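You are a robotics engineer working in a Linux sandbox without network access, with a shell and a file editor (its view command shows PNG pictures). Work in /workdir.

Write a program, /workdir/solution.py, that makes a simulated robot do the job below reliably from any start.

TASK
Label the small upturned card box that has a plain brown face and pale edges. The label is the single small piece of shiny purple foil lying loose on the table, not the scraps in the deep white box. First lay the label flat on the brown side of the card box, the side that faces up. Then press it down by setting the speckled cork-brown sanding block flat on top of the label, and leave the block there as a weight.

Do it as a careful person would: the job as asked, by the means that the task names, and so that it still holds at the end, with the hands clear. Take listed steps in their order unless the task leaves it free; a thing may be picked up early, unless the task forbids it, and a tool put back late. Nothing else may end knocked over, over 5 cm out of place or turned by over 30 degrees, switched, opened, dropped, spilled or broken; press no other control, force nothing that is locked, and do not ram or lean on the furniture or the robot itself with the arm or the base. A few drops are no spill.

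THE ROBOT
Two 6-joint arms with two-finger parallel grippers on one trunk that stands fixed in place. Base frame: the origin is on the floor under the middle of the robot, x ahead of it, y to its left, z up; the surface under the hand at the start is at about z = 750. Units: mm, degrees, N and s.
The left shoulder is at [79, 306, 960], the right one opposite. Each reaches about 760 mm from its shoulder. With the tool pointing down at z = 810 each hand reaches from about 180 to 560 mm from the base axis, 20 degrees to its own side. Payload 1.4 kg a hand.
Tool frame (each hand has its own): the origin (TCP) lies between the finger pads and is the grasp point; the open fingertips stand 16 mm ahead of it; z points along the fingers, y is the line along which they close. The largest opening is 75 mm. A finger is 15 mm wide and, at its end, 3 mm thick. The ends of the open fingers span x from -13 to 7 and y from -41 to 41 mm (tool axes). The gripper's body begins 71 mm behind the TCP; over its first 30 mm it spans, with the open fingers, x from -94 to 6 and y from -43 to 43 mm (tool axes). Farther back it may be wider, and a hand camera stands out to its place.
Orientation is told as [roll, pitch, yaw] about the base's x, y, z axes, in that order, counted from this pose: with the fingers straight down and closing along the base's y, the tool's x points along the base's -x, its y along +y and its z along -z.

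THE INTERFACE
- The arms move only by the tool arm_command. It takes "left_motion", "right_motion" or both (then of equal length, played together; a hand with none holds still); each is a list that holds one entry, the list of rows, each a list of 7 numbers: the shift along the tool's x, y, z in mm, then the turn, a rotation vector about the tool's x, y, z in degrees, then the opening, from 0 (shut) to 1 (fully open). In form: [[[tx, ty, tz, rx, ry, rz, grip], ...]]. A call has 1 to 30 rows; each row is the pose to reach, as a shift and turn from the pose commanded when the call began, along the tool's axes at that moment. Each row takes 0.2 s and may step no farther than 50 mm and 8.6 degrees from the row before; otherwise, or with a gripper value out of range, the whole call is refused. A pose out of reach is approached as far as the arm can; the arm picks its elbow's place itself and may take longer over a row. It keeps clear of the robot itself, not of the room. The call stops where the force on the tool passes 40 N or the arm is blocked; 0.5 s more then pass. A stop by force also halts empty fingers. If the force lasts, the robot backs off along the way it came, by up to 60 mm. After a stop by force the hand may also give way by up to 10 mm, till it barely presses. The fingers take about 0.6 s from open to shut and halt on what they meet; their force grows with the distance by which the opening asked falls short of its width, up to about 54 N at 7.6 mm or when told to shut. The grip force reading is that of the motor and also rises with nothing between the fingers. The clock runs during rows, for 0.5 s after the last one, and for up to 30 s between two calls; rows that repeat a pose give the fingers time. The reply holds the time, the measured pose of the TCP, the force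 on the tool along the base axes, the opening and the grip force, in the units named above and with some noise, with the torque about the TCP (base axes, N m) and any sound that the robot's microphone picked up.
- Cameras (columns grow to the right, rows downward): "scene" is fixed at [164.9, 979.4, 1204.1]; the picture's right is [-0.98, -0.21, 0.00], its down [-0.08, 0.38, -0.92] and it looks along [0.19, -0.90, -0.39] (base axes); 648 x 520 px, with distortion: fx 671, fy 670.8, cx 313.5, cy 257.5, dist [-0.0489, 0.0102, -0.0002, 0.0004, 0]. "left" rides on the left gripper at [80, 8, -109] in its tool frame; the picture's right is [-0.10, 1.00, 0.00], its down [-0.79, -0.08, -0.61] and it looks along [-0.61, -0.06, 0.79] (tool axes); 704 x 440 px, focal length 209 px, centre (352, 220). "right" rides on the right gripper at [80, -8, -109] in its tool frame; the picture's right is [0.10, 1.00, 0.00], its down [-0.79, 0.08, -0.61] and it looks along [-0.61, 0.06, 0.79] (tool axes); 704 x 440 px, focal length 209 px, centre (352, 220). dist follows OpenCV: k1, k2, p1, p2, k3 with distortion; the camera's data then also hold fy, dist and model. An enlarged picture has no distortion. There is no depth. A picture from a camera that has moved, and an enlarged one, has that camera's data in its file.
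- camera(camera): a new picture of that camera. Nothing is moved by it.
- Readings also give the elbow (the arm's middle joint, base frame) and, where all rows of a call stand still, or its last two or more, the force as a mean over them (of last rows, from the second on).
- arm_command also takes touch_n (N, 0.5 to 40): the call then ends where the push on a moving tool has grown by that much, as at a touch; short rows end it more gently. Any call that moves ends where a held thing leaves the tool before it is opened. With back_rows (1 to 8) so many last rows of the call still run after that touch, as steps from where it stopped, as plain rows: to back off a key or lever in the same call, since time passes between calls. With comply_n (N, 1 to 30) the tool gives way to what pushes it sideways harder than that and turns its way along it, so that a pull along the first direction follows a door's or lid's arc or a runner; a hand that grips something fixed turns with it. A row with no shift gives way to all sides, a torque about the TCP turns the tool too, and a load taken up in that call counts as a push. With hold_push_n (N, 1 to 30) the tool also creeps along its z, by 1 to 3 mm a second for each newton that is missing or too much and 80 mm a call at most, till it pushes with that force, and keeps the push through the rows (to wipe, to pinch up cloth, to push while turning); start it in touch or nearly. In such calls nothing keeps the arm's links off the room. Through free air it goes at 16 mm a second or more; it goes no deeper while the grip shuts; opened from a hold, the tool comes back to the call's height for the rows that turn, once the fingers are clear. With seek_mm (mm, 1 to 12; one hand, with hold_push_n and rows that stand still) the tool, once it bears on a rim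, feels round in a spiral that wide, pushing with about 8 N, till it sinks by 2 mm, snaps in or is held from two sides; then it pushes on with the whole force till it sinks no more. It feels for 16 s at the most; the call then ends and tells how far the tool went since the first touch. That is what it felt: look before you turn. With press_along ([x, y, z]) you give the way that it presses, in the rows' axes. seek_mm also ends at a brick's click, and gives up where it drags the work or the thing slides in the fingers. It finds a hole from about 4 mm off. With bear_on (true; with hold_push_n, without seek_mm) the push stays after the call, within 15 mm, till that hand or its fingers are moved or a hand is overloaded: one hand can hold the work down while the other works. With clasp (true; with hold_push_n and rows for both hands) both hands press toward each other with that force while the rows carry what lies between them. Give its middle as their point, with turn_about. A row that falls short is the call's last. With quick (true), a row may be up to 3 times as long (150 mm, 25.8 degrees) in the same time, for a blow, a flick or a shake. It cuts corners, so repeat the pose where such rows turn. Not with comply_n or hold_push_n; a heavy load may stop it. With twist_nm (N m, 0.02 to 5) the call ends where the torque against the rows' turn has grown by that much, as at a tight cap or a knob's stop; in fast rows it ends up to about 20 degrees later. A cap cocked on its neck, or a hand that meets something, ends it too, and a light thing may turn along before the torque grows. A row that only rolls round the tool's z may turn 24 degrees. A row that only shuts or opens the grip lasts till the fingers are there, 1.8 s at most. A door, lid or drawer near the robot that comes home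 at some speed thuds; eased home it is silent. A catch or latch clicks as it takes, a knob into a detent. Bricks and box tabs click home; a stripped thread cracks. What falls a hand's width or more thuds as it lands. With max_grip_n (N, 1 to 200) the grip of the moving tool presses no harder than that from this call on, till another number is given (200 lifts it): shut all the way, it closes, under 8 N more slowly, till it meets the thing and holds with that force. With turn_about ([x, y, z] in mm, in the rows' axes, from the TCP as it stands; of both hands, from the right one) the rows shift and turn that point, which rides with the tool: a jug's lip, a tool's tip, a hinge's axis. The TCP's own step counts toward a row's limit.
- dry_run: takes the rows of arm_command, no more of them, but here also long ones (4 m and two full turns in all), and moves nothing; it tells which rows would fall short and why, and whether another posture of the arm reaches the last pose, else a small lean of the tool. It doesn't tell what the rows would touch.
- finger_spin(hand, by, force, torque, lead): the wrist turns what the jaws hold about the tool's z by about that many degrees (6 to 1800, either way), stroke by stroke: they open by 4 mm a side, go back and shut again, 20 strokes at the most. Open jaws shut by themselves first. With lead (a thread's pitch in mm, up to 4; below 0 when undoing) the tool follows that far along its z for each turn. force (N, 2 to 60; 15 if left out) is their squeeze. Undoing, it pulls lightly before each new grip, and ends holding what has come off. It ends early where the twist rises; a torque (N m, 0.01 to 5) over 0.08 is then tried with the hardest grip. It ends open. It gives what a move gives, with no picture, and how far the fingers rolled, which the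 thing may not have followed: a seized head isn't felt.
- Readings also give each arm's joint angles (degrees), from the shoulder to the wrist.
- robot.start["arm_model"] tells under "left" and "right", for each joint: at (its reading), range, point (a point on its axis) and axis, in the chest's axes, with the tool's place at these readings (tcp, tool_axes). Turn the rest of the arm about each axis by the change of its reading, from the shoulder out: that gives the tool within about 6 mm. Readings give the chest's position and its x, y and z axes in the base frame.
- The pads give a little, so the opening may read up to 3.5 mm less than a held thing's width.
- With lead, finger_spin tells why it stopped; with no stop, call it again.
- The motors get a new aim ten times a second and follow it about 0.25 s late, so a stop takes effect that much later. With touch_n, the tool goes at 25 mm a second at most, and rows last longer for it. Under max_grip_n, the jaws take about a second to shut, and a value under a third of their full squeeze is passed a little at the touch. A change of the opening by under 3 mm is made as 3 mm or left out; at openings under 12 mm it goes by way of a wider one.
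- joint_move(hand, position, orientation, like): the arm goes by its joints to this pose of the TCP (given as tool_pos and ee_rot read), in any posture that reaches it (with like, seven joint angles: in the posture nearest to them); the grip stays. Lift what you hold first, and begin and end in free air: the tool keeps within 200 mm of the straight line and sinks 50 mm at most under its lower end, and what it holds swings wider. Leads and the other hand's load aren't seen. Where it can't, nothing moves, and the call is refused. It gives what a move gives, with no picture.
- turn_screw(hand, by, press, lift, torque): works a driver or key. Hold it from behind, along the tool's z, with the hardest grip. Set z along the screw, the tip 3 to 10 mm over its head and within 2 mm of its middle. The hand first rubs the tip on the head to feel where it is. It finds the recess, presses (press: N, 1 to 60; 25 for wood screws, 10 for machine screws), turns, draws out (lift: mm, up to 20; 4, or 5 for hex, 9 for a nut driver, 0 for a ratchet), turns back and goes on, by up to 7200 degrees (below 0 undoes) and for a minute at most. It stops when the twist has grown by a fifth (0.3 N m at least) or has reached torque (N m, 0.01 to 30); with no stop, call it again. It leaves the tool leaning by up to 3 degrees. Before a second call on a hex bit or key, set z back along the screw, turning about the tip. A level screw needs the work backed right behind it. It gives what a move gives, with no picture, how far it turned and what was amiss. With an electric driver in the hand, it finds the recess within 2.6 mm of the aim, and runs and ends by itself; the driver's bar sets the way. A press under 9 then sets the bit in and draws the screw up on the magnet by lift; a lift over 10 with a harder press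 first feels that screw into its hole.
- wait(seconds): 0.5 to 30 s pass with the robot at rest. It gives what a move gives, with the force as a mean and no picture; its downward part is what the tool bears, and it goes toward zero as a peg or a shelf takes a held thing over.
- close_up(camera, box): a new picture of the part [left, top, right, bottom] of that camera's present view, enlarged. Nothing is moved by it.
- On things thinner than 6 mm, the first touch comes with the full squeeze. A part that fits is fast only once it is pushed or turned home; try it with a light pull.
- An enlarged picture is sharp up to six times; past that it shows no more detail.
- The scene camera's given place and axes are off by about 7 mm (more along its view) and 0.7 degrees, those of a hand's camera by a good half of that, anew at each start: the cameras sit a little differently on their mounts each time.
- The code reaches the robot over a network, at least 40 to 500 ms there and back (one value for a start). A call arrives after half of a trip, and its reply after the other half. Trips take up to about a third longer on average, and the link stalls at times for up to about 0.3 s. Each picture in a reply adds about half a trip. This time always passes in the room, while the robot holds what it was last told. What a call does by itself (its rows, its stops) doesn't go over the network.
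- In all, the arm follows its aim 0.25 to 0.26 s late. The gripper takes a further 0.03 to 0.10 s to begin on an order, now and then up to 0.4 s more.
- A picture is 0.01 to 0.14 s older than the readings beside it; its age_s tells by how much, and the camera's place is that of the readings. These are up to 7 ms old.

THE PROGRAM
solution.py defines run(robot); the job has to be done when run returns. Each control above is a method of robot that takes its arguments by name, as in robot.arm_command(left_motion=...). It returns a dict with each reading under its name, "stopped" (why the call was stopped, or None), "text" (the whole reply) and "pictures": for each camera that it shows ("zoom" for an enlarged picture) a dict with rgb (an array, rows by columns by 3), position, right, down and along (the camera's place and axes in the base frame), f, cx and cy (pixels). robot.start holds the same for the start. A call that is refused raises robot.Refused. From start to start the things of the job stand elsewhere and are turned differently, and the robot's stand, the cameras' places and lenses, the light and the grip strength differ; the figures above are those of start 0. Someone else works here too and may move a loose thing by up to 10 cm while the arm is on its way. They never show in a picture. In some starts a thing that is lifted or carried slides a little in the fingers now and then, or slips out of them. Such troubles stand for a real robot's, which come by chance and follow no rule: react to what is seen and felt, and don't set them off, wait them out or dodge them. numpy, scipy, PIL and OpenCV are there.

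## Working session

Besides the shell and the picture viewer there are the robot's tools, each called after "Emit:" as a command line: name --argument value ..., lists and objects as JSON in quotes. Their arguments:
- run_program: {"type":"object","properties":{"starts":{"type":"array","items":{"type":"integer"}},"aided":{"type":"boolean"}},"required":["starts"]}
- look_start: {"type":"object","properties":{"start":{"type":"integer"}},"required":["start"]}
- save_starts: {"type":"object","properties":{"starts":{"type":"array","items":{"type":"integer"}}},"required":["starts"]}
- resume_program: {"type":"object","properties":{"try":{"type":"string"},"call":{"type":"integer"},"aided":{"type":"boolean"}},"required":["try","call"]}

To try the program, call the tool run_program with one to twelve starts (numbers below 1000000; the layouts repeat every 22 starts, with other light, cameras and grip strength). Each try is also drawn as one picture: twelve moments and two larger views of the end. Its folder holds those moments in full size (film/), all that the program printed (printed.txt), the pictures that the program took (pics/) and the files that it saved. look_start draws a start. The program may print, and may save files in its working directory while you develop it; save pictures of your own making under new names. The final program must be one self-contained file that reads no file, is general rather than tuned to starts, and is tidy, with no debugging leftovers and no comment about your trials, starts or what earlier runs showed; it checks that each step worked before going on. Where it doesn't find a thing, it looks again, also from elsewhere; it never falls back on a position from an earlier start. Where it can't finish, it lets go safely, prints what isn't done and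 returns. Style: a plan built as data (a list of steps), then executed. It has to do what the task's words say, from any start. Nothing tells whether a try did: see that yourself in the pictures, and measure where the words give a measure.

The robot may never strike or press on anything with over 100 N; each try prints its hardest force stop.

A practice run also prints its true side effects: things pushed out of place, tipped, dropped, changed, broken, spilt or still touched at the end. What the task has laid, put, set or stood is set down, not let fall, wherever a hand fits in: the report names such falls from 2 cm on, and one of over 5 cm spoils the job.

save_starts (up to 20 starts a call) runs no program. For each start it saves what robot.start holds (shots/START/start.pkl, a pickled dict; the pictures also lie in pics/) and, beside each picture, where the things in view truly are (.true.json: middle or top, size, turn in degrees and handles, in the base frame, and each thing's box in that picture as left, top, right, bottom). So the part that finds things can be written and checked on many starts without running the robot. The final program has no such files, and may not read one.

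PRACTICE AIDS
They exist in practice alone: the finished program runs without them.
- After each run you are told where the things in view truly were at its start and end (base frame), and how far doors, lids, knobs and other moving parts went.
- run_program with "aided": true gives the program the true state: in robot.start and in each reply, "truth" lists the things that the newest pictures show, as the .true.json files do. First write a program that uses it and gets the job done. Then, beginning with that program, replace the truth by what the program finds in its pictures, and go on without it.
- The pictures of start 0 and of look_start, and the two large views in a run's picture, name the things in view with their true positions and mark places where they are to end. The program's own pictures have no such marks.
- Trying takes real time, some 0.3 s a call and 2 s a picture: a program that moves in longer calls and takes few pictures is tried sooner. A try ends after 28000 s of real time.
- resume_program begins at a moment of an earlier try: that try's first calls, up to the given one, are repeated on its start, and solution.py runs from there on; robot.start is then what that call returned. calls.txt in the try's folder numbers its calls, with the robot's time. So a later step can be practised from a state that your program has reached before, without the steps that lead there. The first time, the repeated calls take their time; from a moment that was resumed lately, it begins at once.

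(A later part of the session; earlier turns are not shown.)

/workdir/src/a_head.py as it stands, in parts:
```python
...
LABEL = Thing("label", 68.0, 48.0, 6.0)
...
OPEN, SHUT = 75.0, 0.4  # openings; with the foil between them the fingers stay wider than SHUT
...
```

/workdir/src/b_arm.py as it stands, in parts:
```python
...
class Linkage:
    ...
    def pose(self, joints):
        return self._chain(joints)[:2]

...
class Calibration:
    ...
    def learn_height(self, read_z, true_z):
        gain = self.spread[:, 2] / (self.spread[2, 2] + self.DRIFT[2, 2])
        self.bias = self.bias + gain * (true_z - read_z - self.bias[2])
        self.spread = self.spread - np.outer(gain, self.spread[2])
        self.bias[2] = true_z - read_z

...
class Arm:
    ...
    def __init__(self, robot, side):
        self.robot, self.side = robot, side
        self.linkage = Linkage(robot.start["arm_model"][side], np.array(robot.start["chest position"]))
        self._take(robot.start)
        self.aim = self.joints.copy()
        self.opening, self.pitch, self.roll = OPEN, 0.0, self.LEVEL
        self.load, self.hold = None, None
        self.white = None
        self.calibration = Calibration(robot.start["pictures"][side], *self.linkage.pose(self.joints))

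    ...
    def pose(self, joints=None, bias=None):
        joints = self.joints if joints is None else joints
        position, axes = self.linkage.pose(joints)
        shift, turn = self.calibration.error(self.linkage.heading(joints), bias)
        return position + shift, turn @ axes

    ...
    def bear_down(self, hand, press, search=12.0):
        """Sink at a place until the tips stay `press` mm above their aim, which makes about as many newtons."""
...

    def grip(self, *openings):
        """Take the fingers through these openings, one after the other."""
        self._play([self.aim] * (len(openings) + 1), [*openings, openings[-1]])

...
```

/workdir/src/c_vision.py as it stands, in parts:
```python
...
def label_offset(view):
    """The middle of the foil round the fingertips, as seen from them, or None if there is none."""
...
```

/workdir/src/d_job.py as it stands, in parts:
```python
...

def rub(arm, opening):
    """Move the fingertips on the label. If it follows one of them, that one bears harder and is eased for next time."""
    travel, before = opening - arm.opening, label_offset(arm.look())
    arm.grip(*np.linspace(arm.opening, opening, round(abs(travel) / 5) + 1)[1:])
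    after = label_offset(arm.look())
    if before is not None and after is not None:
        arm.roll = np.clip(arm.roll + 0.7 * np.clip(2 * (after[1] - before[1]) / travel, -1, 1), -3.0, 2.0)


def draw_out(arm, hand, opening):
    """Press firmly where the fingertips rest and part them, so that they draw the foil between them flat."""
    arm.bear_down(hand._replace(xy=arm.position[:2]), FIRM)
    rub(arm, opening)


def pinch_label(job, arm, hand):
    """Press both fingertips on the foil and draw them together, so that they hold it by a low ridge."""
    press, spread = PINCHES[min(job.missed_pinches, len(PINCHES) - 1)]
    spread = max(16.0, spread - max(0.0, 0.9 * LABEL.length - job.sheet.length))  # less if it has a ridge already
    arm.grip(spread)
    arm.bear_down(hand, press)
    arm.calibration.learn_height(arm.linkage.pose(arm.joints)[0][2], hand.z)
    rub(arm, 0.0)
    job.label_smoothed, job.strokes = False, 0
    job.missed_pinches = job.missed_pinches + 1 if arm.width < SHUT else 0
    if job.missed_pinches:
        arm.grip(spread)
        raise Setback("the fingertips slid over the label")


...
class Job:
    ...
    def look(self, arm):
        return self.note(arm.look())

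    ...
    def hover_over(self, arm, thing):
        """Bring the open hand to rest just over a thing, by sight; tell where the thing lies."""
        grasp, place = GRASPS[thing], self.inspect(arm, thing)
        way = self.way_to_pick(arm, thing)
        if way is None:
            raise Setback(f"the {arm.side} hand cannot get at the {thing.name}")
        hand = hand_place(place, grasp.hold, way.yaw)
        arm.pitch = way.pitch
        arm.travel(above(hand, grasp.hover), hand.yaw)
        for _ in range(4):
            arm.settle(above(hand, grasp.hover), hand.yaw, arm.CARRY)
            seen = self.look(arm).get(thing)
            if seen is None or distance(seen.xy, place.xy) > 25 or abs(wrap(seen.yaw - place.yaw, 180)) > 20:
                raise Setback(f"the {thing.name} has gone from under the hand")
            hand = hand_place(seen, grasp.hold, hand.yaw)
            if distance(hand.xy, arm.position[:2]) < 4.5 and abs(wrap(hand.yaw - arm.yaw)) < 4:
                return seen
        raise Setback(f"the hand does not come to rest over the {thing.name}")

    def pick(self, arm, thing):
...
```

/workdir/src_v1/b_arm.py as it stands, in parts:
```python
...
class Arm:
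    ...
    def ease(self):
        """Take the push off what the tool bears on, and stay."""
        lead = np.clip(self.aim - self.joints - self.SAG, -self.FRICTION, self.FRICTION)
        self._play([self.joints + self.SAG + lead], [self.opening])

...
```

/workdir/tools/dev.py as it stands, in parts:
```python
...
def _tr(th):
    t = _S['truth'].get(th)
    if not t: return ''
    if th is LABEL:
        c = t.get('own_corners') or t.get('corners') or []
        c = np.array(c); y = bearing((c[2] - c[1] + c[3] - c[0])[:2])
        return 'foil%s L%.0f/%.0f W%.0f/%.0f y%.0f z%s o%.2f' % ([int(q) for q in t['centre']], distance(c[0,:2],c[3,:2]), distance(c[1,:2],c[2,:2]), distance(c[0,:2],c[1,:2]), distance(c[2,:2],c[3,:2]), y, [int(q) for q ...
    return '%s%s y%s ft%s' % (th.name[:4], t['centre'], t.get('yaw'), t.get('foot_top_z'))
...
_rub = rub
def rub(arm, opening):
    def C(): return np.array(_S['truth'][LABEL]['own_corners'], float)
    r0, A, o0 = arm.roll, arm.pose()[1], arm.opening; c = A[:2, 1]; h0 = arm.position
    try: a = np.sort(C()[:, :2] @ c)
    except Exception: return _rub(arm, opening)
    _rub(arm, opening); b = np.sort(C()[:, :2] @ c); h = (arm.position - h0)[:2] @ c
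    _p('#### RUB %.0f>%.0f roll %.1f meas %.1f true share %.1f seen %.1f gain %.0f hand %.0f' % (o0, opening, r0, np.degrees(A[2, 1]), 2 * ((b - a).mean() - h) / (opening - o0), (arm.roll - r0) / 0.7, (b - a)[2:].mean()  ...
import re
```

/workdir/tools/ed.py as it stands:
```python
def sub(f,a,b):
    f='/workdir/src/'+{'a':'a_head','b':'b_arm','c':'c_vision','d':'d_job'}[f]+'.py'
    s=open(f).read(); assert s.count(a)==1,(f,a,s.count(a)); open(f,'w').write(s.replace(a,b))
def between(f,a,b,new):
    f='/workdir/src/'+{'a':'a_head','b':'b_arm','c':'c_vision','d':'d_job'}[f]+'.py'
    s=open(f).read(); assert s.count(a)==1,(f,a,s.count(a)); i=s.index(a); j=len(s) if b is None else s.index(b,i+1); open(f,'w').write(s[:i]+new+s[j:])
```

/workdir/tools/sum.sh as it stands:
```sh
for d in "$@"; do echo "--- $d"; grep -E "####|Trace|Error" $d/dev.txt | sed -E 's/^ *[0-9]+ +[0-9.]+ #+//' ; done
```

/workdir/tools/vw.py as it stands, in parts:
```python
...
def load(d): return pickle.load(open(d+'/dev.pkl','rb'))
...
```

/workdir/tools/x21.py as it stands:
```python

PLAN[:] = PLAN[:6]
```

View /workdir/view/a.png

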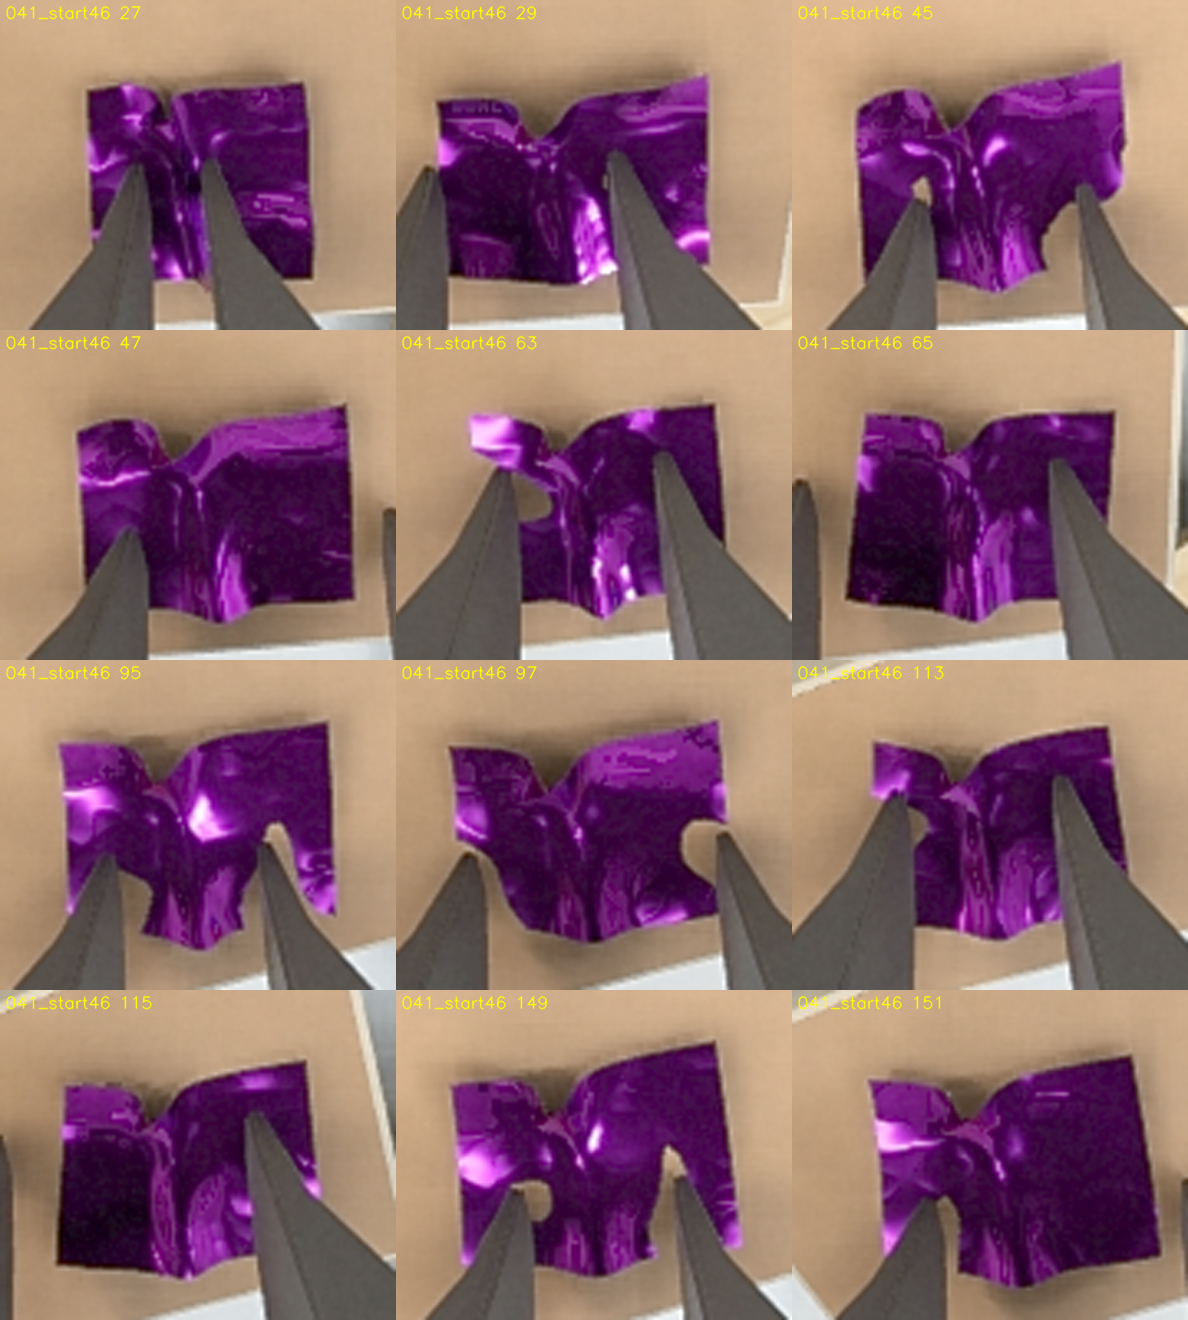

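```bash
cd /workdir; PYTHONPATH=tools python3 - <<'E'
from ed import *
between('d','def rub(arm, opening):','def draw_out(','''def rub(arm, opening):
    """Move the fingertips on the label; tell how far it follows one of them alone, from -1 (right) to 1 (left)."""
    travel, before = opening - arm.opening, label_offset(arm.look())
    arm.grip(*np.linspace(arm.opening, opening, round(abs(travel) / 5) + 1)[1:])
    after = label_offset(arm.look())
    return 0.0 if before is None or after is None else np.clip(2 * (after[1] - before[1]) / travel, -1, 1)


''')
sub('d','''    rub(arm, opening)


def pinch''','''    arm.ease(rub(arm, opening))


def pinch''')
sub('d','''    arm.grip(spread)
    arm.bear_down(hand, press)
    arm.calibration.learn_height(arm.linkage.pose(arm.joints)[0][2], hand.z)
    rub(arm, 0.0)
''','''    for _ in range(4):
        arm.grip(spread)
        arm.bear_down(hand, press)
        arm.calibration.learn_height(arm.linkage.pose(arm.joints)[0][2], hand.z)
        one_sided = rub(arm, spread - 12)
        if abs(one_sided) < 0.5:
            break
        arm.ease(one_sided)
    arm.ease(rub(arm, 0.0))
''')
sub('b','''self.opening, self.pitch, self.roll = OPEN, 0.0, self.LEVEL
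''','''self.opening, self.pitch, self.roll = OPEN, 0.0, self.LEVEL
        self.roll_step = 0.0
''')
sub('b','''    def grip(self, *openings):''','''    def ease(self, finger):
        """From the next move on, bear less on the left (1) or right (-1) finger; by less if it was the other last."""
        self.roll_step = finger * (0.3 if finger * self.roll_step < -0.1 else 0.55)
        self.roll = np.clip(self.roll + self.roll_step, -3.0, 2.0)

    def grip(self, *openings):''')
E
sed -n '/^def between/,/^$/p' tools/ed.py; sed -n 1,45p src/d_job.py
python3 - <<'E'
s=open('/workdir/tools/dev.py').read()
s=s.replace("    _rub(arm, opening); b =","    r = _rub(arm, opening); b =").replace("(arm.roll - r0) / 0.7","r").replace("_tr(LABEL)))\nimport re","_tr(LABEL)))\n    return r\nimport re")
open('/workdir/tools/dev.py','w').write(s)
E
tail -12 tools/dev.py | cut -c1-120; sh tools/build.sh dev tools/x21.py
```

```text
def between(f,a,b,new):
    f='/workdir/src/'+{'a':'a_head','b':'b_arm','c':'c_vision','d':'d_job'}[f]+'.py'
    s=open(f).read(); assert s.count(a)==1,(f,a,s.count(a)); i=s.index(a); j=len(s) if b is None else s.index(b,i+1); open(f,'w').write(s[:i]+new+s[j:])
# ---------------------------------------------------------------- handling

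LIGHT, FIRM = 5.0, 10.0  # pushes, in N
PINCHES = [(5.0, 28.0), (6.0, 28.0), (7.0, 28.0), (10.0, 28.0), (14.0, 31.0), (14.0, 36.0)]  # push and spread


def rub(arm, opening):
    """Move the fingertips on the label; tell how far it follows one of them alone, from -1 (right) to 1 (left)."""
    travel, before = opening - arm.opening, label_offset(arm.look())
    arm.grip(*np.linspace(arm.opening, opening, round(abs(travel) / 5) + 1)[1:])
    after = label_offset(arm.look())
    return 0.0 if before is None or after is None else np.clip(2 * (after[1] - before[1]) / travel, -1, 1)


def draw_out(arm, hand, opening):
    """Press firmly where the fingertips rest and part them, so that they draw the foil between them flat."""
    arm.bear_down(hand._replace(xy=arm.position[:2]), FIRM)
    arm.ease(rub(arm, opening))


def pinch_label(job, arm, hand):
    """Press both fingertips on the foil and draw them together, so that they hold it by a low ridge."""
    press, spread = PINCHES[min(job.missed_pinches, len(PINCHES) - 1)]
    spread = max(16.0, spread - max(0.0, 0.9 * LABEL.length - job.sheet.length))  # less if it has a ridge already
    for _ in range(4):
        arm.grip(spread)
        arm.bear_down(hand, press)
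        arm.calibration.learn_height(arm.linkage.pose(arm.joints)[0][2], hand.z)
        one_sided = rub(arm, spread - 12)
        if abs(one_sided) < 0.5:
            break
        arm.ease(one_sided)
    arm.ease(rub(arm, 0.0))
    job.label_smoothed, job.strokes = False, 0
    job.missed_pinches = job.missed_pinches + 1 if arm.width < SHUT else 0
    if job.missed_pinches:
        arm.grip(spread)
        raise Setback("the fingertips slid over the label")


def spread_label(arm, hand):
    arm.bear_down(hand, LIGHT)
    arm.let_go(6.0, 12.0)
    draw_out(arm, hand, 36.0)

        _p('#### END', 't%.0f' % _S['t'], _tr(LABEL), _tr(BOX), _tr(BLOCK))
        pickle.dump(dict(start={k: v for k, v in _LOG[0].items()}, views=_VIEWS, log=[{k: v for k, v in o.items() if k !
_rub = rub
def rub(arm, opening):
    def C(): return np.array(_S['truth'][LABEL]['own_corners'], float)
    r0, A, o0 = arm.roll, arm.pose()[1], arm.opening; c = A[:2, 1]; h0 = arm.position
    try: a = np.sort(C()[:, :2] @ c)
    except Exception: return _rub(arm, opening)
    r = _rub(arm, opening); b = np.sort(C()[:, :2] @ c); h = (arm.position - h0)[:2] @ c
    _p('#### RUB %.0f>%.0f roll %.1f meas %.1f true share %.1f seen %.1f gain %.0f hand %.0f' % (o0, opening, r0, np.deg
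    return r
import re
1324 solution.py
```

Emit:
run_program --starts '[45,52,56,30,35,46]' --aided true

```text
start 45: the program ran to its end; ended at 267 s after 171 calls; force stops 0; side effects: none; picture: runs/042_start45/film.png
truly, at the start (base frame, mm): offcut of foil middle [325.0, -45.0, 754.0], its own corners [[283.0, -39.0, 761.0], [306.0, -81.0, 754.0], [367.0, -50.0, 756.0], [342.0, -9.0, 760.0]], 100% lying open; upturned card box middle [336.0, 166.0, 784.0], turned 174.0 degrees; sanding block middle [395.0, -168.0, 765.0], turned 115.0 degrees; swivel lid middle [497.0, 93.0, 780.0], turned to 128.7 degrees (shut 0.0, open 135.0); wooden pot middle [498.0, 28.0, 761.0], turned -80.0 degrees; wooden box middle [500.0, 5.0, 763.0], turned -86.0 degrees; wooden pot middle [440.0, -62.0, 758.0], turned -50.0 degrees; wooden box middle [319.0, 380.0, 846.0], turned 159.0 degrees; swivel lid middle [323.0, 396.0, 851.0], turned to -0.0 degrees (shut 0.0, open 135.0); free end of the tape middle [283.0, -428.0, 828.0], slid to 0.0 (shut 0.0, open 45.0); tape roll middle [367.0, -426.0, 808.0], turned to 0.0 degrees (shut 0.0, open 360.0); swivel lid middle [447.0, 406.0, 866.0], turned to -0.0 degrees (shut 0.0, open 135.0); wooden box middle [447.0, 406.0, 849.0], turned -157.0 degrees; wooden box middle [360.0, 427.0, 823.0], turned -70.0 degrees; red tape dispenser middle [355.0, -426.0, 798.0], turned -89.0 degrees; wooden pot lid middle [557.0, -238.0, 782.0], turned -108.0 degrees
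truly, at the end (base frame, mm): offcut of foil middle [327.0, 158.0, 821.0], its own corners [[299.0, 133.0, 822.0], [348.0, 127.0, 821.0], [356.0, 181.0, 821.0], [308.0, 191.0, 824.0]], 95% lying open; upturned card box middle [336.0, 165.0, 784.0], turned 174.0 degrees; sanding block middle [395.0, -168.0, 765.0], turned 115.0 degrees; free end of the tape middle [283.0, -428.0, 828.0], slid to 0.0 (shut 0.0, open 45.0); swivel lid middle [497.0, 93.0, 780.0], turned to 128.7 degrees (shut 0.0, open 135.0); tape roll middle [367.0, -426.0, 808.0], turned to 0.0 degrees (shut 0.0, open 360.0); wooden box middle [319.0, 380.0, 846.0], turned 159.0 degrees; wooden pot middle [498.0, 28.0, 761.0], turned -80.0 degrees; swivel lid middle [323.0, 396.0, 851.0], turned to -0.0 degrees (shut 0.0, open 135.0); red tape dispenser middle [355.0, -426.0, 798.0], turned -89.0 degrees; wooden box middle [500.0, 5.0, 763.0], turned -86.0 degrees; swivel lid middle [447.0, 406.0, 866.0], turned to -0.0 degrees (shut 0.0, open 135.0); wooden box middle [447.0, 406.0, 849.0], turned -157.0 degrees; wooden pot middle [440.0, -62.0, 758.0], turned -50.0 degrees; wooden box middle [360.0, 427.0, 823.0], turned -70.0 degrees; small patterned box middle [332.0, -497.0, 758.0], turned -92.0 degrees
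truly, parts that move: swivel lid turns from 0 (shut) to 135 (open) degrees: 128.7 at the start, 128.7 to 128.7 on the way, 128.7 at the end; swivel lid turns from 0 (shut) to 135 (open) degrees: -0 at the start, -0 to -0 on the way, -0 at the end; free end of the tape slides from 0 (shut) to 45 (open) mm: 0 at the start, 0 to 0 on the way, 0 at the end; tape roll turns from 0 (shut) to 360 (open) degrees: 0 at the start, 0 to 0 on the way, 0 at the end; swivel lid turns from 0 (shut) to 135 (open) degrees: -0 at the start, -0 to -0 on the way, -0 at the end; swivel lid turns from 0 (shut) to 135 (open) degrees: 0 at the start, 0 to 0 on the way, 0 at the end; swivel lid turns from 0 (shut) to 135 (open) degrees: 128.7 at the start, 128.7 to 128.7 on the way, 128.7 at the end; swivel lid turns from 0 (shut) to 135 (open) degrees: -0 at the start, -0 to -0 on the way, -0 at the end
Done: the label lies on the box, under the sanding block.

start 52: the program ran to its end; ended at 118 s after 78 calls; force stops 0; side effects: none; picture: runs/042_start52/film.png
truly, at the start (base frame, mm): offcut of foil middle [425.0, 205.0, 754.0], its own corners [[383.0, 211.0, 761.0], [406.0, 169.0, 754.0], [467.0, 200.0, 756.0], [442.0, 241.0, 760.0]], 100% lying open; upturned card box middle [437.0, 332.0, 784.0], turned -3.0 degrees; sanding block middle [432.0, 104.0, 765.0], turned 85.0 degrees; free end of the tape middle [383.0, -178.0, 828.0], slid to 0.0 (shut 0.0, open 45.0); tape roll middle [467.0, -176.0, 808.0], turned to 0.0 degrees (shut 0.0, open 360.0); red tape dispenser middle [455.0, -176.0, 798.0], turned -89.0 degrees; small patterned box middle [432.0, -247.0, 758.0], turned -92.0 degrees; wooden pot middle [540.0, 188.0, 758.0], turned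 -50.0 degrees; swivel lid middle [598.0, 343.0, 780.0], turned to 128.7 degrees (shut 0.0, open 135.0); wooden box middle [419.0, 630.0, 846.0], turned 159.0 degrees; wooden pot middle [598.0, 278.0, 761.0], turned -80.0 degrees; wooden box middle [600.0, 255.0, 763.0], turned -86.0 degrees; swivel lid middle [423.0, 646.0, 851.0], turned to -0.0 degrees (shut 0.0, open 135.0); ball of spoilt foil middle [599.0, -256.0, 910.0], turned 98.0 degrees; swivel lid middle [356.0, 662.0, 810.0], turned to -0.0 degrees (shut 0.0, open 135.0); red gift box lid middle [436.0, -366.0, 783.0], turned -93.0 degrees
truly, at the end (base frame, mm): offcut of foil middle [434.0, 330.0, 821.0], its own corners [[408.0, 299.0, 823.0], [455.0, 300.0, 823.0], [463.0, 357.0, 825.0], [415.0, 365.0, 826.0]], 100% lying open; upturned card box middle [437.0, 332.0, 784.0], turned -3.0 degrees; sanding block middle [432.0, 104.0, 765.0], turned 85.0 degrees; swivel lid middle [598.0, 343.0, 780.0], turned to 128.7 degrees (shut 0.0, open 135.0); wooden pot middle [598.0, 278.0, 761.0], turned -80.0 degrees; wooden box middle [600.0, 255.0, 763.0], turned -86.0 degrees; wooden pot middle [540.0, 188.0, 758.0], turned -50.0 degrees; free end of the tape middle [383.0, -178.0, 828.0], slid to 0.0 (shut 0.0, open 45.0); red gift box lid middle [436.0, -366.0, 783.0], turned -93.0 degrees; red gift box middle [436.0, -366.0, 770.0], turned -93.0 degrees; small patterned box middle [432.0, -247.0, 758.0], turned -92.0 degrees; tape roll middle [467.0, -176.0, 808.0], turned to 0.0 degrees (shut 0.0, open 360.0); red tape dispenser middle [455.0, -176.0, 798.0], turned -89.0 degrees; wrapped parcel middle [785.0, 327.0, 834.0], turned -89.0 degrees; wrapped parcel middle [783.0, 326.0, 801.0], turned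 -90.0 degrees; ball of spoilt foil middle [597.0, -345.0, 911.0], turned -74.0 degrees
truly, parts that move: free end of the tape slides from 0 (shut) to 45 (open) mm: 0 at the start, 0 to 0 on the way, 0 at the end; tape roll turns from 0 (shut) to 360 (open) degrees: 0 at the start, 0 to 0 on the way, 0 at the end; swivel lid turns from 0 (shut) to 135 (open) degrees: 128.7 at the start, 128.7 to 128.7 on the way, 128.7 at the end; swivel lid turns from 0 (shut) to 135 (open) degrees: -0 at the start, -0 to -0 on the way, -0 at the end; swivel lid turns from 0 (shut) to 135 (open) degrees: -0 at the start, -0 to -0 on the way, -0 at the end; lattice lid turns from 0 (shut) to 100 (open) degrees: -0 at the start, -0 to -0 on the way, -0 at the end; swivel lid turns from 0 (shut) to 135 (open) degrees: -0 at the start, -0 to -0 on the way, -0 at the end; swivel lid turns from 0 (shut) to 135 (open) degrees: 128.7 at the start, 128.7 to 128.7 on the way, 128.7 at the end
Done: the label lies on the box, under the sanding block.

start 56: the program ran to its end; ended at 60 s after 43 calls; force stops 0; side effects: none; picture: runs/042_start56/film.png
truly, at the start (base frame, mm): offcut of foil middle [275.0, 55.0, 754.0], its own corners [[233.0, 61.0, 761.0], [256.0, 19.0, 754.0], [317.0, 50.0, 756.0], [292.0, 91.0, 760.0]], 100% lying open; upturned card box middle [264.0, 207.0, 784.0], turned 153.0 degrees; sanding block middle [400.0, -86.0, 765.0], turned 89.0 degrees; wooden pot middle [390.0, 38.0, 758.0], turned -50.0 degrees; swivel lid middle [447.0, 193.0, 780.0], turned to 128.7 degrees (shut 0.0, open 135.0); wooden pot middle [448.0, 128.0, 761.0], turned -80.0 degrees; wooden box middle [269.0, 480.0, 846.0], turned 159.0 degrees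; wooden box middle [450.0, 105.0, 763.0], turned -86.0 degrees; swivel lid middle [273.0, 496.0, 851.0], turned to -0.0 degrees (shut 0.0, open 135.0); wooden pot lid middle [507.0, -138.0, 782.0], turned -108.0 degrees; swivel lid middle [397.0, 506.0, 866.0], turned to -0.0 degrees (shut 0.0, open 135.0); wooden pot middle [499.0, -134.0, 762.0], turned 8.0 degrees; wooden pot middle [505.0, -159.0, 779.0], turned -115.0 degrees; free end of the tape middle [233.0, -328.0, 828.0], slid to 0.0 (shut 0.0, open 45.0); wooden box middle [397.0, 506.0, 849.0], turned -157.0 degrees; tape roll middle [317.0, -326.0, 808.0], turned to 0.0 degrees (shut 0.0, open 360.0)
truly, at the end (base frame, mm): offcut of foil middle [265.0, 204.0, 821.0], its own corners [[229.0, 193.0, 827.0], [266.0, 168.0, 828.0], [301.0, 208.0, 829.0], [270.0, 242.0, 821.0]], 99% lying open; upturned card box middle [264.0, 207.0, 784.0], turned 153.0 degrees; sanding block middle [400.0, -86.0, 765.0], turned 89.0 degrees; free end of the tape middle [233.0, -328.0, 828.0], slid to 0.0 (shut 0.0, open 45.0); tape roll middle [317.0, -326.0, 808.0], turned to 0.0 degrees (shut 0.0, open 360.0); swivel lid middle [447.0, 193.0, 780.0], turned to 128.7 degrees (shut 0.0, open 135.0); ball of spoilt foil middle [449.0, -406.0, 910.0], turned 98.0 degrees; red tape dispenser middle [305.0, -326.0, 798.0], turned -89.0 degrees; wooden pot middle [448.0, 128.0, 761.0], turned -80.0 degrees; wooden box middle [450.0, 105.0, 763.0], turned -86.0 degrees; wooden pot middle [390.0, 38.0, 758.0], turned -50.0 degrees; small patterned box middle [282.0, -397.0, 758.0], turned -92.0 degrees; offcut of foil middle [461.0, -466.0, 933.0], its own corners [[422.0, -427.0, 920.0], [449.0, -521.0, 932.0], [502.0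, -505.0, 946.0], [476.0, -413.0, 927.0]], 100% lying open; ball of spoilt foil middle [498.0, -393.0, 910.0], turned 51.0 degrees; red gift box lid middle [286.0, -516.0, 783.0], turned -93.0 degrees; wooden box middle [269.0, 480.0, 846.0], turned 159.0 degrees
truly, parts that move: swivel lid turns from 0 (shut) to 135 (open) degrees: 128.7 at the start, 128.7 to 128.7 on the way, 128.7 at the end; swivel lid turns from 0 (shut) to 135 (open) degrees: -0 at the start, -0 to -0 on the way, -0 at the end; swivel lid turns from 0 (shut) to 135 (open) degrees: -0 at the start, -0 to -0 on the way, -0 at the end; free end of the tape slides from 0 (shut) to 45 (open) mm: 0 at the start, 0 to 0 on the way, 0 at the end; tape roll turns from 0 (shut) to 360 (open) degrees: 0 at the start, 0 to 0 on the way, 0 at the end; swivel lid turns from 0 (shut) to 135 (open) degrees: 0 at the start, 0 to 0 on the way, 0 at the end; swivel lid turns from 0 (shut) to 135 (open) degrees: 0 at the start, 0 to 0 on the way, 0 at the end; swivel lid turns from 0 (shut) to 135 (open) degrees: 128.7 at the start, 128.7 to 128.7 on the way, 128.7 at the end
Done: the label lies on the box, under the sanding block.

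start 30: the program ran to its end; ended at 121 s after 83 calls; force stops 0; side effects: none; picture: runs/042_start30/film.png
truly, at the start (base frame, mm): offcut of foil middle [425.0, 205.0, 754.0], its own corners [[383.0, 211.0, 761.0], [406.0, 169.0, 754.0], [467.0, 200.0, 756.0], [442.0, 241.0, 760.0]], 100% lying open; upturned card box middle [437.0, 332.0, 784.0], turned -3.0 degrees; sanding block middle [432.0, 104.0, 765.0], turned 85.0 degrees; free end of the tape middle [383.0, -178.0, 828.0], slid to 0.0 (shut 0.0, open 45.0); wooden box middle [419.0, 630.0, 846.0], turned 159.0 degrees; swivel lid middle [598.0, 343.0, 780.0], turned to 128.7 degrees (shut 0.0, open 135.0); swivel lid middle [423.0, 646.0, 851.0], turned to -0.0 degrees (shut 0.0, open 135.0); tape roll middle [467.0, -176.0, 808.0], turned to 0.0 degrees (shut 0.0, open 360.0); red tape dispenser middle [455.0, -176.0, 798.0], turned -89.0 degrees; swivel lid middle [356.0, 662.0, 810.0], turned to -0.0 degrees (shut 0.0, open 135.0); wooden pot middle [598.0, 278.0, 761.0], turned -80.0 degrees; wooden box middle [600.0, 255.0, 763.0], turned -86.0 degrees; wooden pot middle [540.0, 188.0, 758.0], turned -50.0 degrees; wooden box middle [357.0, 678.0, 809.0], turned 169.0 degrees; wooden box middle [460.0, 677.0, 823.0], turned -70.0 degrees; swivel lid middle [547.0, 656.0, 866.0], turned to -0.0 degrees (shut 0.0, open 135.0)
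truly, at the end (base frame, mm): offcut of foil middle [434.0, 329.0, 821.0], its own corners [[408.0, 304.0, 822.0], [455.0, 296.0, 828.0], [460.0, 360.0, 821.0], [411.0, 361.0, 823.0]], 94% lying open; upturned card box middle [437.0, 332.0, 784.0], turned -3.0 degrees; sanding block middle [432.0, 104.0, 765.0], turned 85.0 degrees; swivel lid middle [598.0, 343.0, 780.0], turned to 128.7 degrees (shut 0.0, open 135.0); wooden pot middle [598.0, 278.0, 761.0], turned -80.0 degrees; wooden box middle [600.0, 255.0, 763.0], turned -86.0 degrees; wooden pot middle [540.0, 188.0, 758.0], turned -50.0 degrees; free end of the tape middle [383.0, -178.0, 828.0], slid to 0.0 (shut 0.0, open 45.0); red gift box lid middle [436.0, -366.0, 783.0], turned -93.0 degrees; small patterned box middle [432.0, -247.0, 758.0], turned -92.0 degrees; tape roll middle [467.0, -176.0, 808.0], turned to 0.0 degrees (shut 0.0, open 360.0); red tape dispenser middle [455.0, -176.0, 798.0], turned -89.0 degrees; wrapped parcel middle [785.0, 327.0, 834.0], turned -89.0 degrees; wrapped parcel middle [783.0, 326.0, 801.0], turned -90.0 degrees; wrapped parcel middle [780.0, 326.0, 767.0], turned -89.0 degrees; wrapped parcel middle [785.0, 431.0, 834.0], turned -89.0 degrees
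truly, parts that move: free end of the tape slides from 0 (shut) to 45 (open) mm: 0 at the start, 0 to 0 on the way, 0 at the end; swivel lid turns from 0 (shut) to 135 (open) degrees: 128.7 at the start, 128.7 to 128.7 on the way, 128.7 at the end; swivel lid turns from 0 (shut) to 135 (open) degrees: -0 at the start, -0 to -0 on the way, -0 at the end; tape roll turns from 0 (shut) to 360 (open) degrees: 0 at the start, 0 to 0 on the way, 0 at the end; swivel lid turns from 0 (shut) to 135 (open) degrees: -0 at the start, -0 to -0 on the way, -0 at the end; swivel lid turns from 0 (shut) to 135 (open) degrees: -0 at the start, -0 to -0 on the way, -0 at the end; swivel lid turns from 0 (shut) to 135 (open) degrees: 128.7 at the start, 128.7 to 128.7 on the way, 128.7 at the end
Done: the label lies on the box, under the sanding block.

start 35: the program ran to its end; ended at 474 s after 247 calls; force stops 0; side effects: none; picture: runs/042_start35/film.png
truly, at the start (base frame, mm): offcut of foil middle [275.0, 55.0, 754.0], its own corners [[233.0, 61.0, 761.0], [256.0, 19.0, 754.0], [317.0, 50.0, 756.0], [292.0, 91.0, 760.0]], 100% lying open; upturned card box middle [259.0, 253.0, 784.0], turned -83.0 degrees; sanding block middle [325.0, -83.0, 765.0], turned 34.0 degrees; wooden pot middle [390.0, 38.0, 758.0], turned -50.0 degrees; wooden box middle [269.0, 480.0, 846.0], turned 159.0 degrees; swivel lid middle [273.0, 496.0, 851.0], turned to -0.0 degrees (shut 0.0, open 135.0); swivel lid middle [447.0, 193.0, 780.0], turned to 128.7 degrees (shut 0.0, open 135.0); swivel lid middle [397.0, 506.0, 866.0], turned to -0.0 degrees (shut 0.0, open 135.0); wooden box middle [397.0, 506.0, 849.0], turned -157.0 degrees; wooden box middle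 [450.0, 105.0, 763.0], turned -86.0 degrees; wooden box middle [310.0, 527.0, 823.0], turned -70.0 degrees; wooden pot middle [448.0, 128.0, 761.0], turned -80.0 degrees; wooden pot lid middle [507.0, -138.0, 782.0], turned -108.0 degrees; swivel lid middle [206.0, 512.0, 810.0], turned to -0.0 degrees (shut 0.0, open 135.0); wooden pot middle [505.0, -159.0, 779.0], turned -115.0 degrees; free end of the tape middle [233.0, -328.0, 828.0], slid to 0.0 (shut 0.0, open 45.0)
truly, at the end (base frame, mm): offcut of foil middle [288.0, 264.0, 822.0], its own corners [[263.0, 285.0, 832.0], [251.0, 251.0, 826.0], [311.0, 232.0, 823.0], [325.0, 279.0, 823.0]], 93% lying open; upturned card box middle [278.0, 257.0, 784.0], turned -82.0 degrees; sanding block middle [325.0, -83.0, 765.0], turned 34.0 degrees; free end of the tape middle [233.0, -328.0, 828.0], slid to 0.0 (shut 0.0, open 45.0); tape roll middle [317.0, -326.0, 808.0], turned to 0.0 degrees (shut 0.0, open 360.0); swivel lid middle [447.0, 193.0, 780.0], turned to 128.7 degrees (shut 0.0, open 135.0); ball of spoilt foil middle [449.0, -406.0, 910.0], turned 98.0 degrees; red tape dispenser middle [305.0, -326.0, 798.0], turned -89.0 degrees; small patterned box middle [282.0, -397.0, 758.0], turned -92.0 degrees; wooden pot middle [448.0, 128.0, 761.0], turned -80.0 degrees; offcut of foil middle [461.0, -466.0, 933.0], its own corners [[422.0, -427.0, 920.0], [449.0, -521.0, 932.0], [502.0, -505.0, 946.0], [476.0, -413.0, 927.0]], 100% lying open; wooden box middle [450.0, 105.0, 763.0], turned -86.0 degrees; wooden pot middle [390.0, 38.0, 758.0], turned -50.0 degrees; red gift box lid middle [286.0, -516.0, 783.0], turned -93.0 degrees; ball of spoilt foil middle [498.0, -502.0, 910.0], turned -27.0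 degrees; ball of spoilt foil middle [466.0, -543.0, 910.0], turned 67.0 degrees
truly, parts that move: swivel lid turns from 0 (shut) to 135 (open) degrees: -0 at the start, -0 to -0 on the way, -0 at the end; swivel lid turns from 0 (shut) to 135 (open) degrees: 128.7 at the start, 128.7 to 128.7 on the way, 128.7 at the end; swivel lid turns from 0 (shut) to 135 (open) degrees: -0 at the start, -0 to -0 on the way, -0 at the end; swivel lid turns from 0 (shut) to 135 (open) degrees: -0 at the start, -0 to -0 on the way, -0 at the end; free end of the tape slides from 0 (shut) to 45 (open) mm: 0 at the start, 0 to 0 on the way, 0 at the end; tape roll turns from 0 (shut) to 360 (open) degrees: 0 at the start, 0 to 0 on the way, 0 at the end; swivel lid turns from 0 (shut) to 135 (open) degrees: 128.7 at the start, 128.7 to 128.7 on the way, 128.7 at the end
smooth the label out: the label has gone from under the hand
smooth the label out: the label has gone from under the hand
Done: the label lies on the box, under the sanding block.

start 46: the program ran to its end; ended at 272 s after 141 calls; force stops 0; side effects: none; picture: runs/042_start46/film.png
truly, at the start (base frame, mm): offcut of foil middle [375.0, 155.0, 754.0], its own corners [[333.0, 161.0, 761.0], [356.0, 119.0, 754.0], [417.0, 150.0, 756.0], [392.0, 191.0, 760.0]], 100% lying open; upturned card box middle [433.0, 331.0, 784.0], turned 101.0 degrees; sanding block middle [450.0, -41.0, 765.0], turned -135.0 degrees; free end of the tape middle [333.0, -228.0, 828.0], slid to 0.0 (shut 0.0, open 45.0); tape roll middle [417.0, -226.0, 808.0], turned to 0.0 degrees (shut 0.0, open 360.0); red tape dispenser middle [405.0, -226.0, 798.0], turned -89.0 degrees; wooden box middle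 [369.0, 580.0, 846.0], turned 159.0 degrees; swivel lid middle [373.0, 596.0, 851.0], turned to -0.0 degrees (shut 0.0, open 135.0); swivel lid middle [548.0, 293.0, 780.0], turned to 128.7 degrees (shut 0.0, open 135.0); swivel lid middle [306.0, 612.0, 810.0], turned to -0.0 degrees (shut 0.0, open 135.0); wooden pot middle [490.0, 138.0, 758.0], turned -50.0 degrees; small patterned box middle [382.0, -297.0, 758.0], turned -92.0 degrees; wooden pot middle [548.0, 228.0, 761.0], turned -80.0 degrees; wooden box middle [307.0, 628.0, 809.0], turned 169.0 degrees; swivel lid middle [497.0, 606.0, 866.0], turned to -0.0 degrees (shut 0.0, open 135.0); wooden box middle [550.0, 205.0, 763.0], turned -86.0 degrees
truly, at the end (base frame, mm): offcut of foil middle [447.0, 333.0, 822.0], its own corners [[419.0, 358.0, 824.0], [416.0, 310.0, 824.0], [477.0, 308.0, 823.0], [478.0, 357.0, 822.0]], 89% lying open; upturned card box middle [434.0, 332.0, 784.0], turned 101.0 degrees; sanding block middle [450.0, -41.0, 765.0], turned -135.0 degrees; swivel lid middle [548.0, 293.0, 780.0], turned to 128.7 degrees (shut 0.0, open 135.0); wooden pot middle [548.0, 228.0, 761.0], turned -80.0 degrees; free end of the tape middle [333.0, -228.0, 828.0], slid to 0.0 (shut 0.0, open 45.0); wooden box middle [550.0, 205.0, 763.0], turned -86.0 degrees; wooden pot middle [490.0, 138.0, 758.0], turned -50.0 degrees; red gift box lid middle [386.0, -416.0, 783.0], turned -93.0 degrees; tape roll middle [417.0, -226.0, 808.0], turned to 0.0 degrees (shut 0.0, open 360.0); small patterned box middle [382.0, -297.0, 758.0], turned -92.0 degrees; red tape dispenser middle [405.0, -226.0, 798.0], turned -89.0 degrees; wooden box middle [369.0, 580.0, 846.0], turned 159.0 degrees; ball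 of spoilt foil middle [549.0, -306.0, 910.0], turned 98.0 degrees; swivel lid middle [373.0, 596.0, 851.0], turned to -0.0 degrees (shut 0.0, open 135.0); wrapped parcel middle [735.0, 277.0, 834.0], turned -89.0 degrees
truly, parts that move: free end of the tape slides from 0 (shut) to 45 (open) mm: 0 at the start, 0 to 0 on the way, 0 at the end; tape roll turns from 0 (shut) to 360 (open) degrees: 0 at the start, 0 to 0 on the way, 0 at the end; swivel lid turns from 0 (shut) to 135 (open) degrees: -0 at the start, -0 to -0 on the way, -0 at the end; swivel lid turns from 0 (shut) to 135 (open) degrees: 128.7 at the start, 128.7 to 128.7 on the way, 128.7 at the end; swivel lid turns from 0 (shut) to 135 (open) degrees: -0 at the start, -0 to -0 on the way, -0 at the end; swivel lid turns from 0 (shut) to 135 (open) degrees: -0 at the start, -0 to -0 on the way, -0 at the end; swivel lid turns from 0 (shut) to 135 (open) degrees: 128.7 at the start, 128.7 to 128.7 on the way, 128.7 at the end
Done: the label lies on the box, under the sanding block.
```

```bash
cd /workdir; sh tools/sum.sh runs/042* | grep -E "^---|RUB|END|RESYNC|!!!|Error" | sed -E 's/ z\[[^]]*\]//; s/ ft\[.*//; s/#### //; s/foil\[[^]]*\]//; s/true share/t/' | cut -c1-110
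```

```text
--- runs/042_start30
 RUB 28>16 roll -0.6 meas -0.4 t -0.2 seen -0.2 gain -11 hand 2  L55/55 W45/48 y26 o0.93
 RUB 16>0 roll -0.6 meas -0.4 t -0.3 seen -0.1 gain -15 hand 2  L38/44 W45/48 y20 o0.72
 RUB 12>36 roll -0.6 meas -0.6 t -0.7 seen -1.0 gain 6 hand 4  L47/59 W42/47 y80 o0.84
 RUB 31>51 roll -1.2 meas -1.2 t -0.9 seen -0.8 gain 1 hand 4  L48/60 W47/47 y91 o0.83
 RUB 31>51 roll -1.7 meas -1.7 t -0.5 seen -0.2 gain 7 hand 2  L57/65 W43/44 y89 o0.88
 END t121  L57/64 W48/49 y86 o0.94 card[437.0, 332.0, 784.0] y-3.0
--- runs/042_start35
 RUB 28>16 roll -0.6 meas -1.0 t -0.0 seen -0.3 gain -9 hand 1  L55/59 W38/45 y32 o0.93
 RUB 16>0 roll -0.6 meas -1.1 t 0.6 seen 0.7 gain -33 hand 1  L23/26 W38/46 y17 o0.49
 RUB 12>36 roll -0.2 meas -0.2 t 0.8 seen 1.0 gain 3 hand 2  L34/40 W35/45 y-2 o0.63
 RUB 14>34 roll 0.4 meas 0.4 t -1.1 seen -0.8 gain 1 hand 2  L31/42 W37/43 y-24 o0.59
!!!!! smooth the label out Setback('the label has gone from under the hand')  L15/28 W28/47 y-22 o0.42
!!!!! smooth the label out Setback('the label has gone from under the hand')  L30/47 W31/41 y-14 o0.59
 RUB 27>47 roll 0.1 meas 0.2 t -0.7 seen -0.4 gain 8 hand 8  L61/62 W31/45 y-5 o0.87
 RUB 34>54 roll -0.1 meas -0.2 t 0.5 seen 0.7 gain -1 hand 2  L60/61 W31/45 y-4 o0.86
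 RUB 34>54 roll 0.1 meas 0.3 t -0.9 seen -0.7 gain 2 hand 9  L63/62 W37/47 y-11 o0.92
 END t473  L62/63 W36/49 y-12 o0.93 card[278.0, 257.0, 784.0] y-82.0
--- runs/042_start45
 RUB 28>16 roll -0.6 meas -0.4 t 0.4 seen 0.9 gain -2 hand -0  L65/62 W48/45 y27 o1.00
 RUB 28>16 roll -0.1 meas -0.0 t 0.1 seen 0.4 gain -5 hand -1  L61/59 W48/47 y26 o1.00
 RUB 16>0 roll -0.1 meas 0.2 t -0.2 seen -0.2 gain -11 hand -0  L50/49 W49/48 y26 o0.81
 RESYNC [323.  -58.3 860.2] [324.5 -61.3 865.2] ang0.5
 RUB 12>36 roll -0.2 meas -0.5 t 0.2 seen 0.3 gain 0 hand 1  L53/54 W50/49 y80 o0.85
 RUB 26>46 roll -0.0 meas -0.2 t -1.0 seen -0.7 gain 0 hand -0  L51/55 W49/47 y85 o0.86
 RUB 26>46 roll -0.2 meas -0.5 t 0.0 seen -0.3 gain 4 hand 0  L60/56 W50/50 y82 o0.95
 RESYNC [ 364.6  143.   899.3] [ 359.1  145.7  895. ] ang1.2
 RUB 27>47 roll -0.4 meas -0.7 t -0.1 seen -0.0 gain 1 hand 1  L58/56 W50/49 y82 o0.92
 RUB 28>48 roll -0.4 meas -0.7 t 0.1 seen 0.1 gain 3 hand 0  L62/55 W50/49 y82 o0.97
 RUB 27>47 roll -0.3 meas -0.5 t -0.1 seen -0.0 gain 1 hand 1  L59/56 W49/50 y82 o0.95
 RUB 27>47 roll -0.3 meas -0.4 t -0.2 seen -0.0 gain 0 hand -0  L61/54 W50/48 y82 o0.94
 END t266  L59/55 W49/49 y81 o0.95 card[336.0, 165.0, 784.0] y174.0
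--- runs/042_start46
 RUB 28>16 roll -0.6 meas -0.5 t 0.0 seen 0.1 gain -12 hand 1  L53/55 W48/46 y28 o0.84
 RUB 16>0 roll -0.6 meas -0.6 t -0.3 seen -0.1 gain -13 hand 1  L39/43 W47/45 y24 o0.69
 RUB 12>36 roll -0.7 meas -0.4 t -0.1 seen 0.0 gain 12 hand 2  L56/59 W46/47 y5 o0.89
 RUB 31>51 roll -0.7 meas 0.0 t -0.9 seen -0.7 gain 1 hand 1  L54/60 W46/48 y5 o0.92
 RUB 30>50 roll -1.0 meas -0.6 t 0.6 seen 0.5 gain 1 hand 3  L55/60 W47/49 y3 o0.92
 RUB 31>51 roll -0.9 meas -0.4 t 0.6 seen 0.6 gain 0 hand 2  L55/61 W48/48 y0 o0.92
 RUB 31>51 roll -0.5 meas -0.1 t 0.3 seen 0.3 gain 3 hand 2  L60/61 W48/48 y-1 o0.94
 RUB 32>52 roll -0.4 meas 0.2 t -0.2 seen 0.0 gain 1 hand 1  L59/62 W47/49 y-1 o0.88
 END t272  L59/61 W48/49 y-1 o0.89 card[434.0, 332.0, 784.0] y101.0
--- runs/042_start52
 RUB 28>16 roll -0.6 meas -0.6 t -0.9 seen -1.0 gain -1 hand 1  L65/64 W48/47 y28 o1.00
 RUB 28>16 roll -1.1 meas -0.9 t 1.3 seen 0.1 gain -25 hand 1  L35/47 W46/38 y24 o0.77
 RUB 16>0 roll -1.1 meas -0.8 t -0.2 seen 0.2 gain -10 hand 0  L27/34 W42/37 y35 o0.63
 RUB 12>36 roll -1.1 meas -0.7 t 0.0 seen -0.7 gain 20 hand 3  L64/51 W44/41 y91 o0.95
 RUB 31>51 roll -1.5 meas -1.4 t -0.9 seen -0.8 gain 4 hand 3  L53/59 W41/45 y88 o0.95
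 RUB 34>54 roll -1.9 meas -1.8 t 0.7 seen 0.5 gain 6 hand -3  L67/58 W47/49 y79 o1.00
 END t117  L66/58 W47/49 y83 o1.00 card[437.0, 332.0, 784.0] y-3.0
--- runs/042_start56
 RUB 28>16 roll -0.6 meas -1.0 t -0.4 seen -0.8 gain -8 hand 1  L65/52 W46/47 y18 o0.96
 RUB 28>16 roll -1.1 meas -1.4 t -0.1 seen -0.4 gain -8 hand 1  L57/48 W37/48 y19 o0.82
 RUB 16>0 roll -1.1 meas -1.3 t -0.1 seen -0.2 gain -12 hand 0  L51/34 W45/42 y5 o0.67
 RUB 12>36 roll -1.1 meas -1.1 t -0.2 seen -0.4 gain 12 hand 4  L64/55 W46/45 y48 o0.99
 END t59  L64/53 W45/46 y50 o0.99 card[264.0, 207.0, 784.0] y153.0
```

```bash
cd /workdir; python3 - <<'E'
import pickle
D=pickle.load(open('runs/042_start35/dev.pkl','rb'))
last=None
for i,o in enumerate(D['log']):
    for t in o.get('truth') or []:
        if t['name']=='upturned card box':
            if last is None or max(abs(a-b) for a,b in zip(last,t['centre']))>1.5: print(i,o.get('t'),t['centre'],t['yaw'],o.get('call',[''])[0]); last=t['centre']
E
grep -n '!!!' runs/042_start35/dev.txt | cut -c1-200
```

```text
0 0.0 [259.0, 253.0, 784.0] -83.0 
84 158.2 [266.0, 252.0, 784.0] -83.0 arm_command
142 276.5 [276.0, 255.0, 784.0] -82.0 arm_command
209 405.7 [278.0, 256.0, 784.0] -82.0 arm_command
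104: 94 179.4 ####!!!!! smooth the label out Setback('the label has gone from under the hand') foil[237, 255, 828] L15/28 W28/47 y-22 z[2, 6, 0, 11] o0.42
146:132 252.4 ####!!!!! smooth the label out Setback('the label has gone from under the hand') foil[246, 250, 826] L30/47 W31/41 y-14 z[4, 10, 0, 17] o0.59
```

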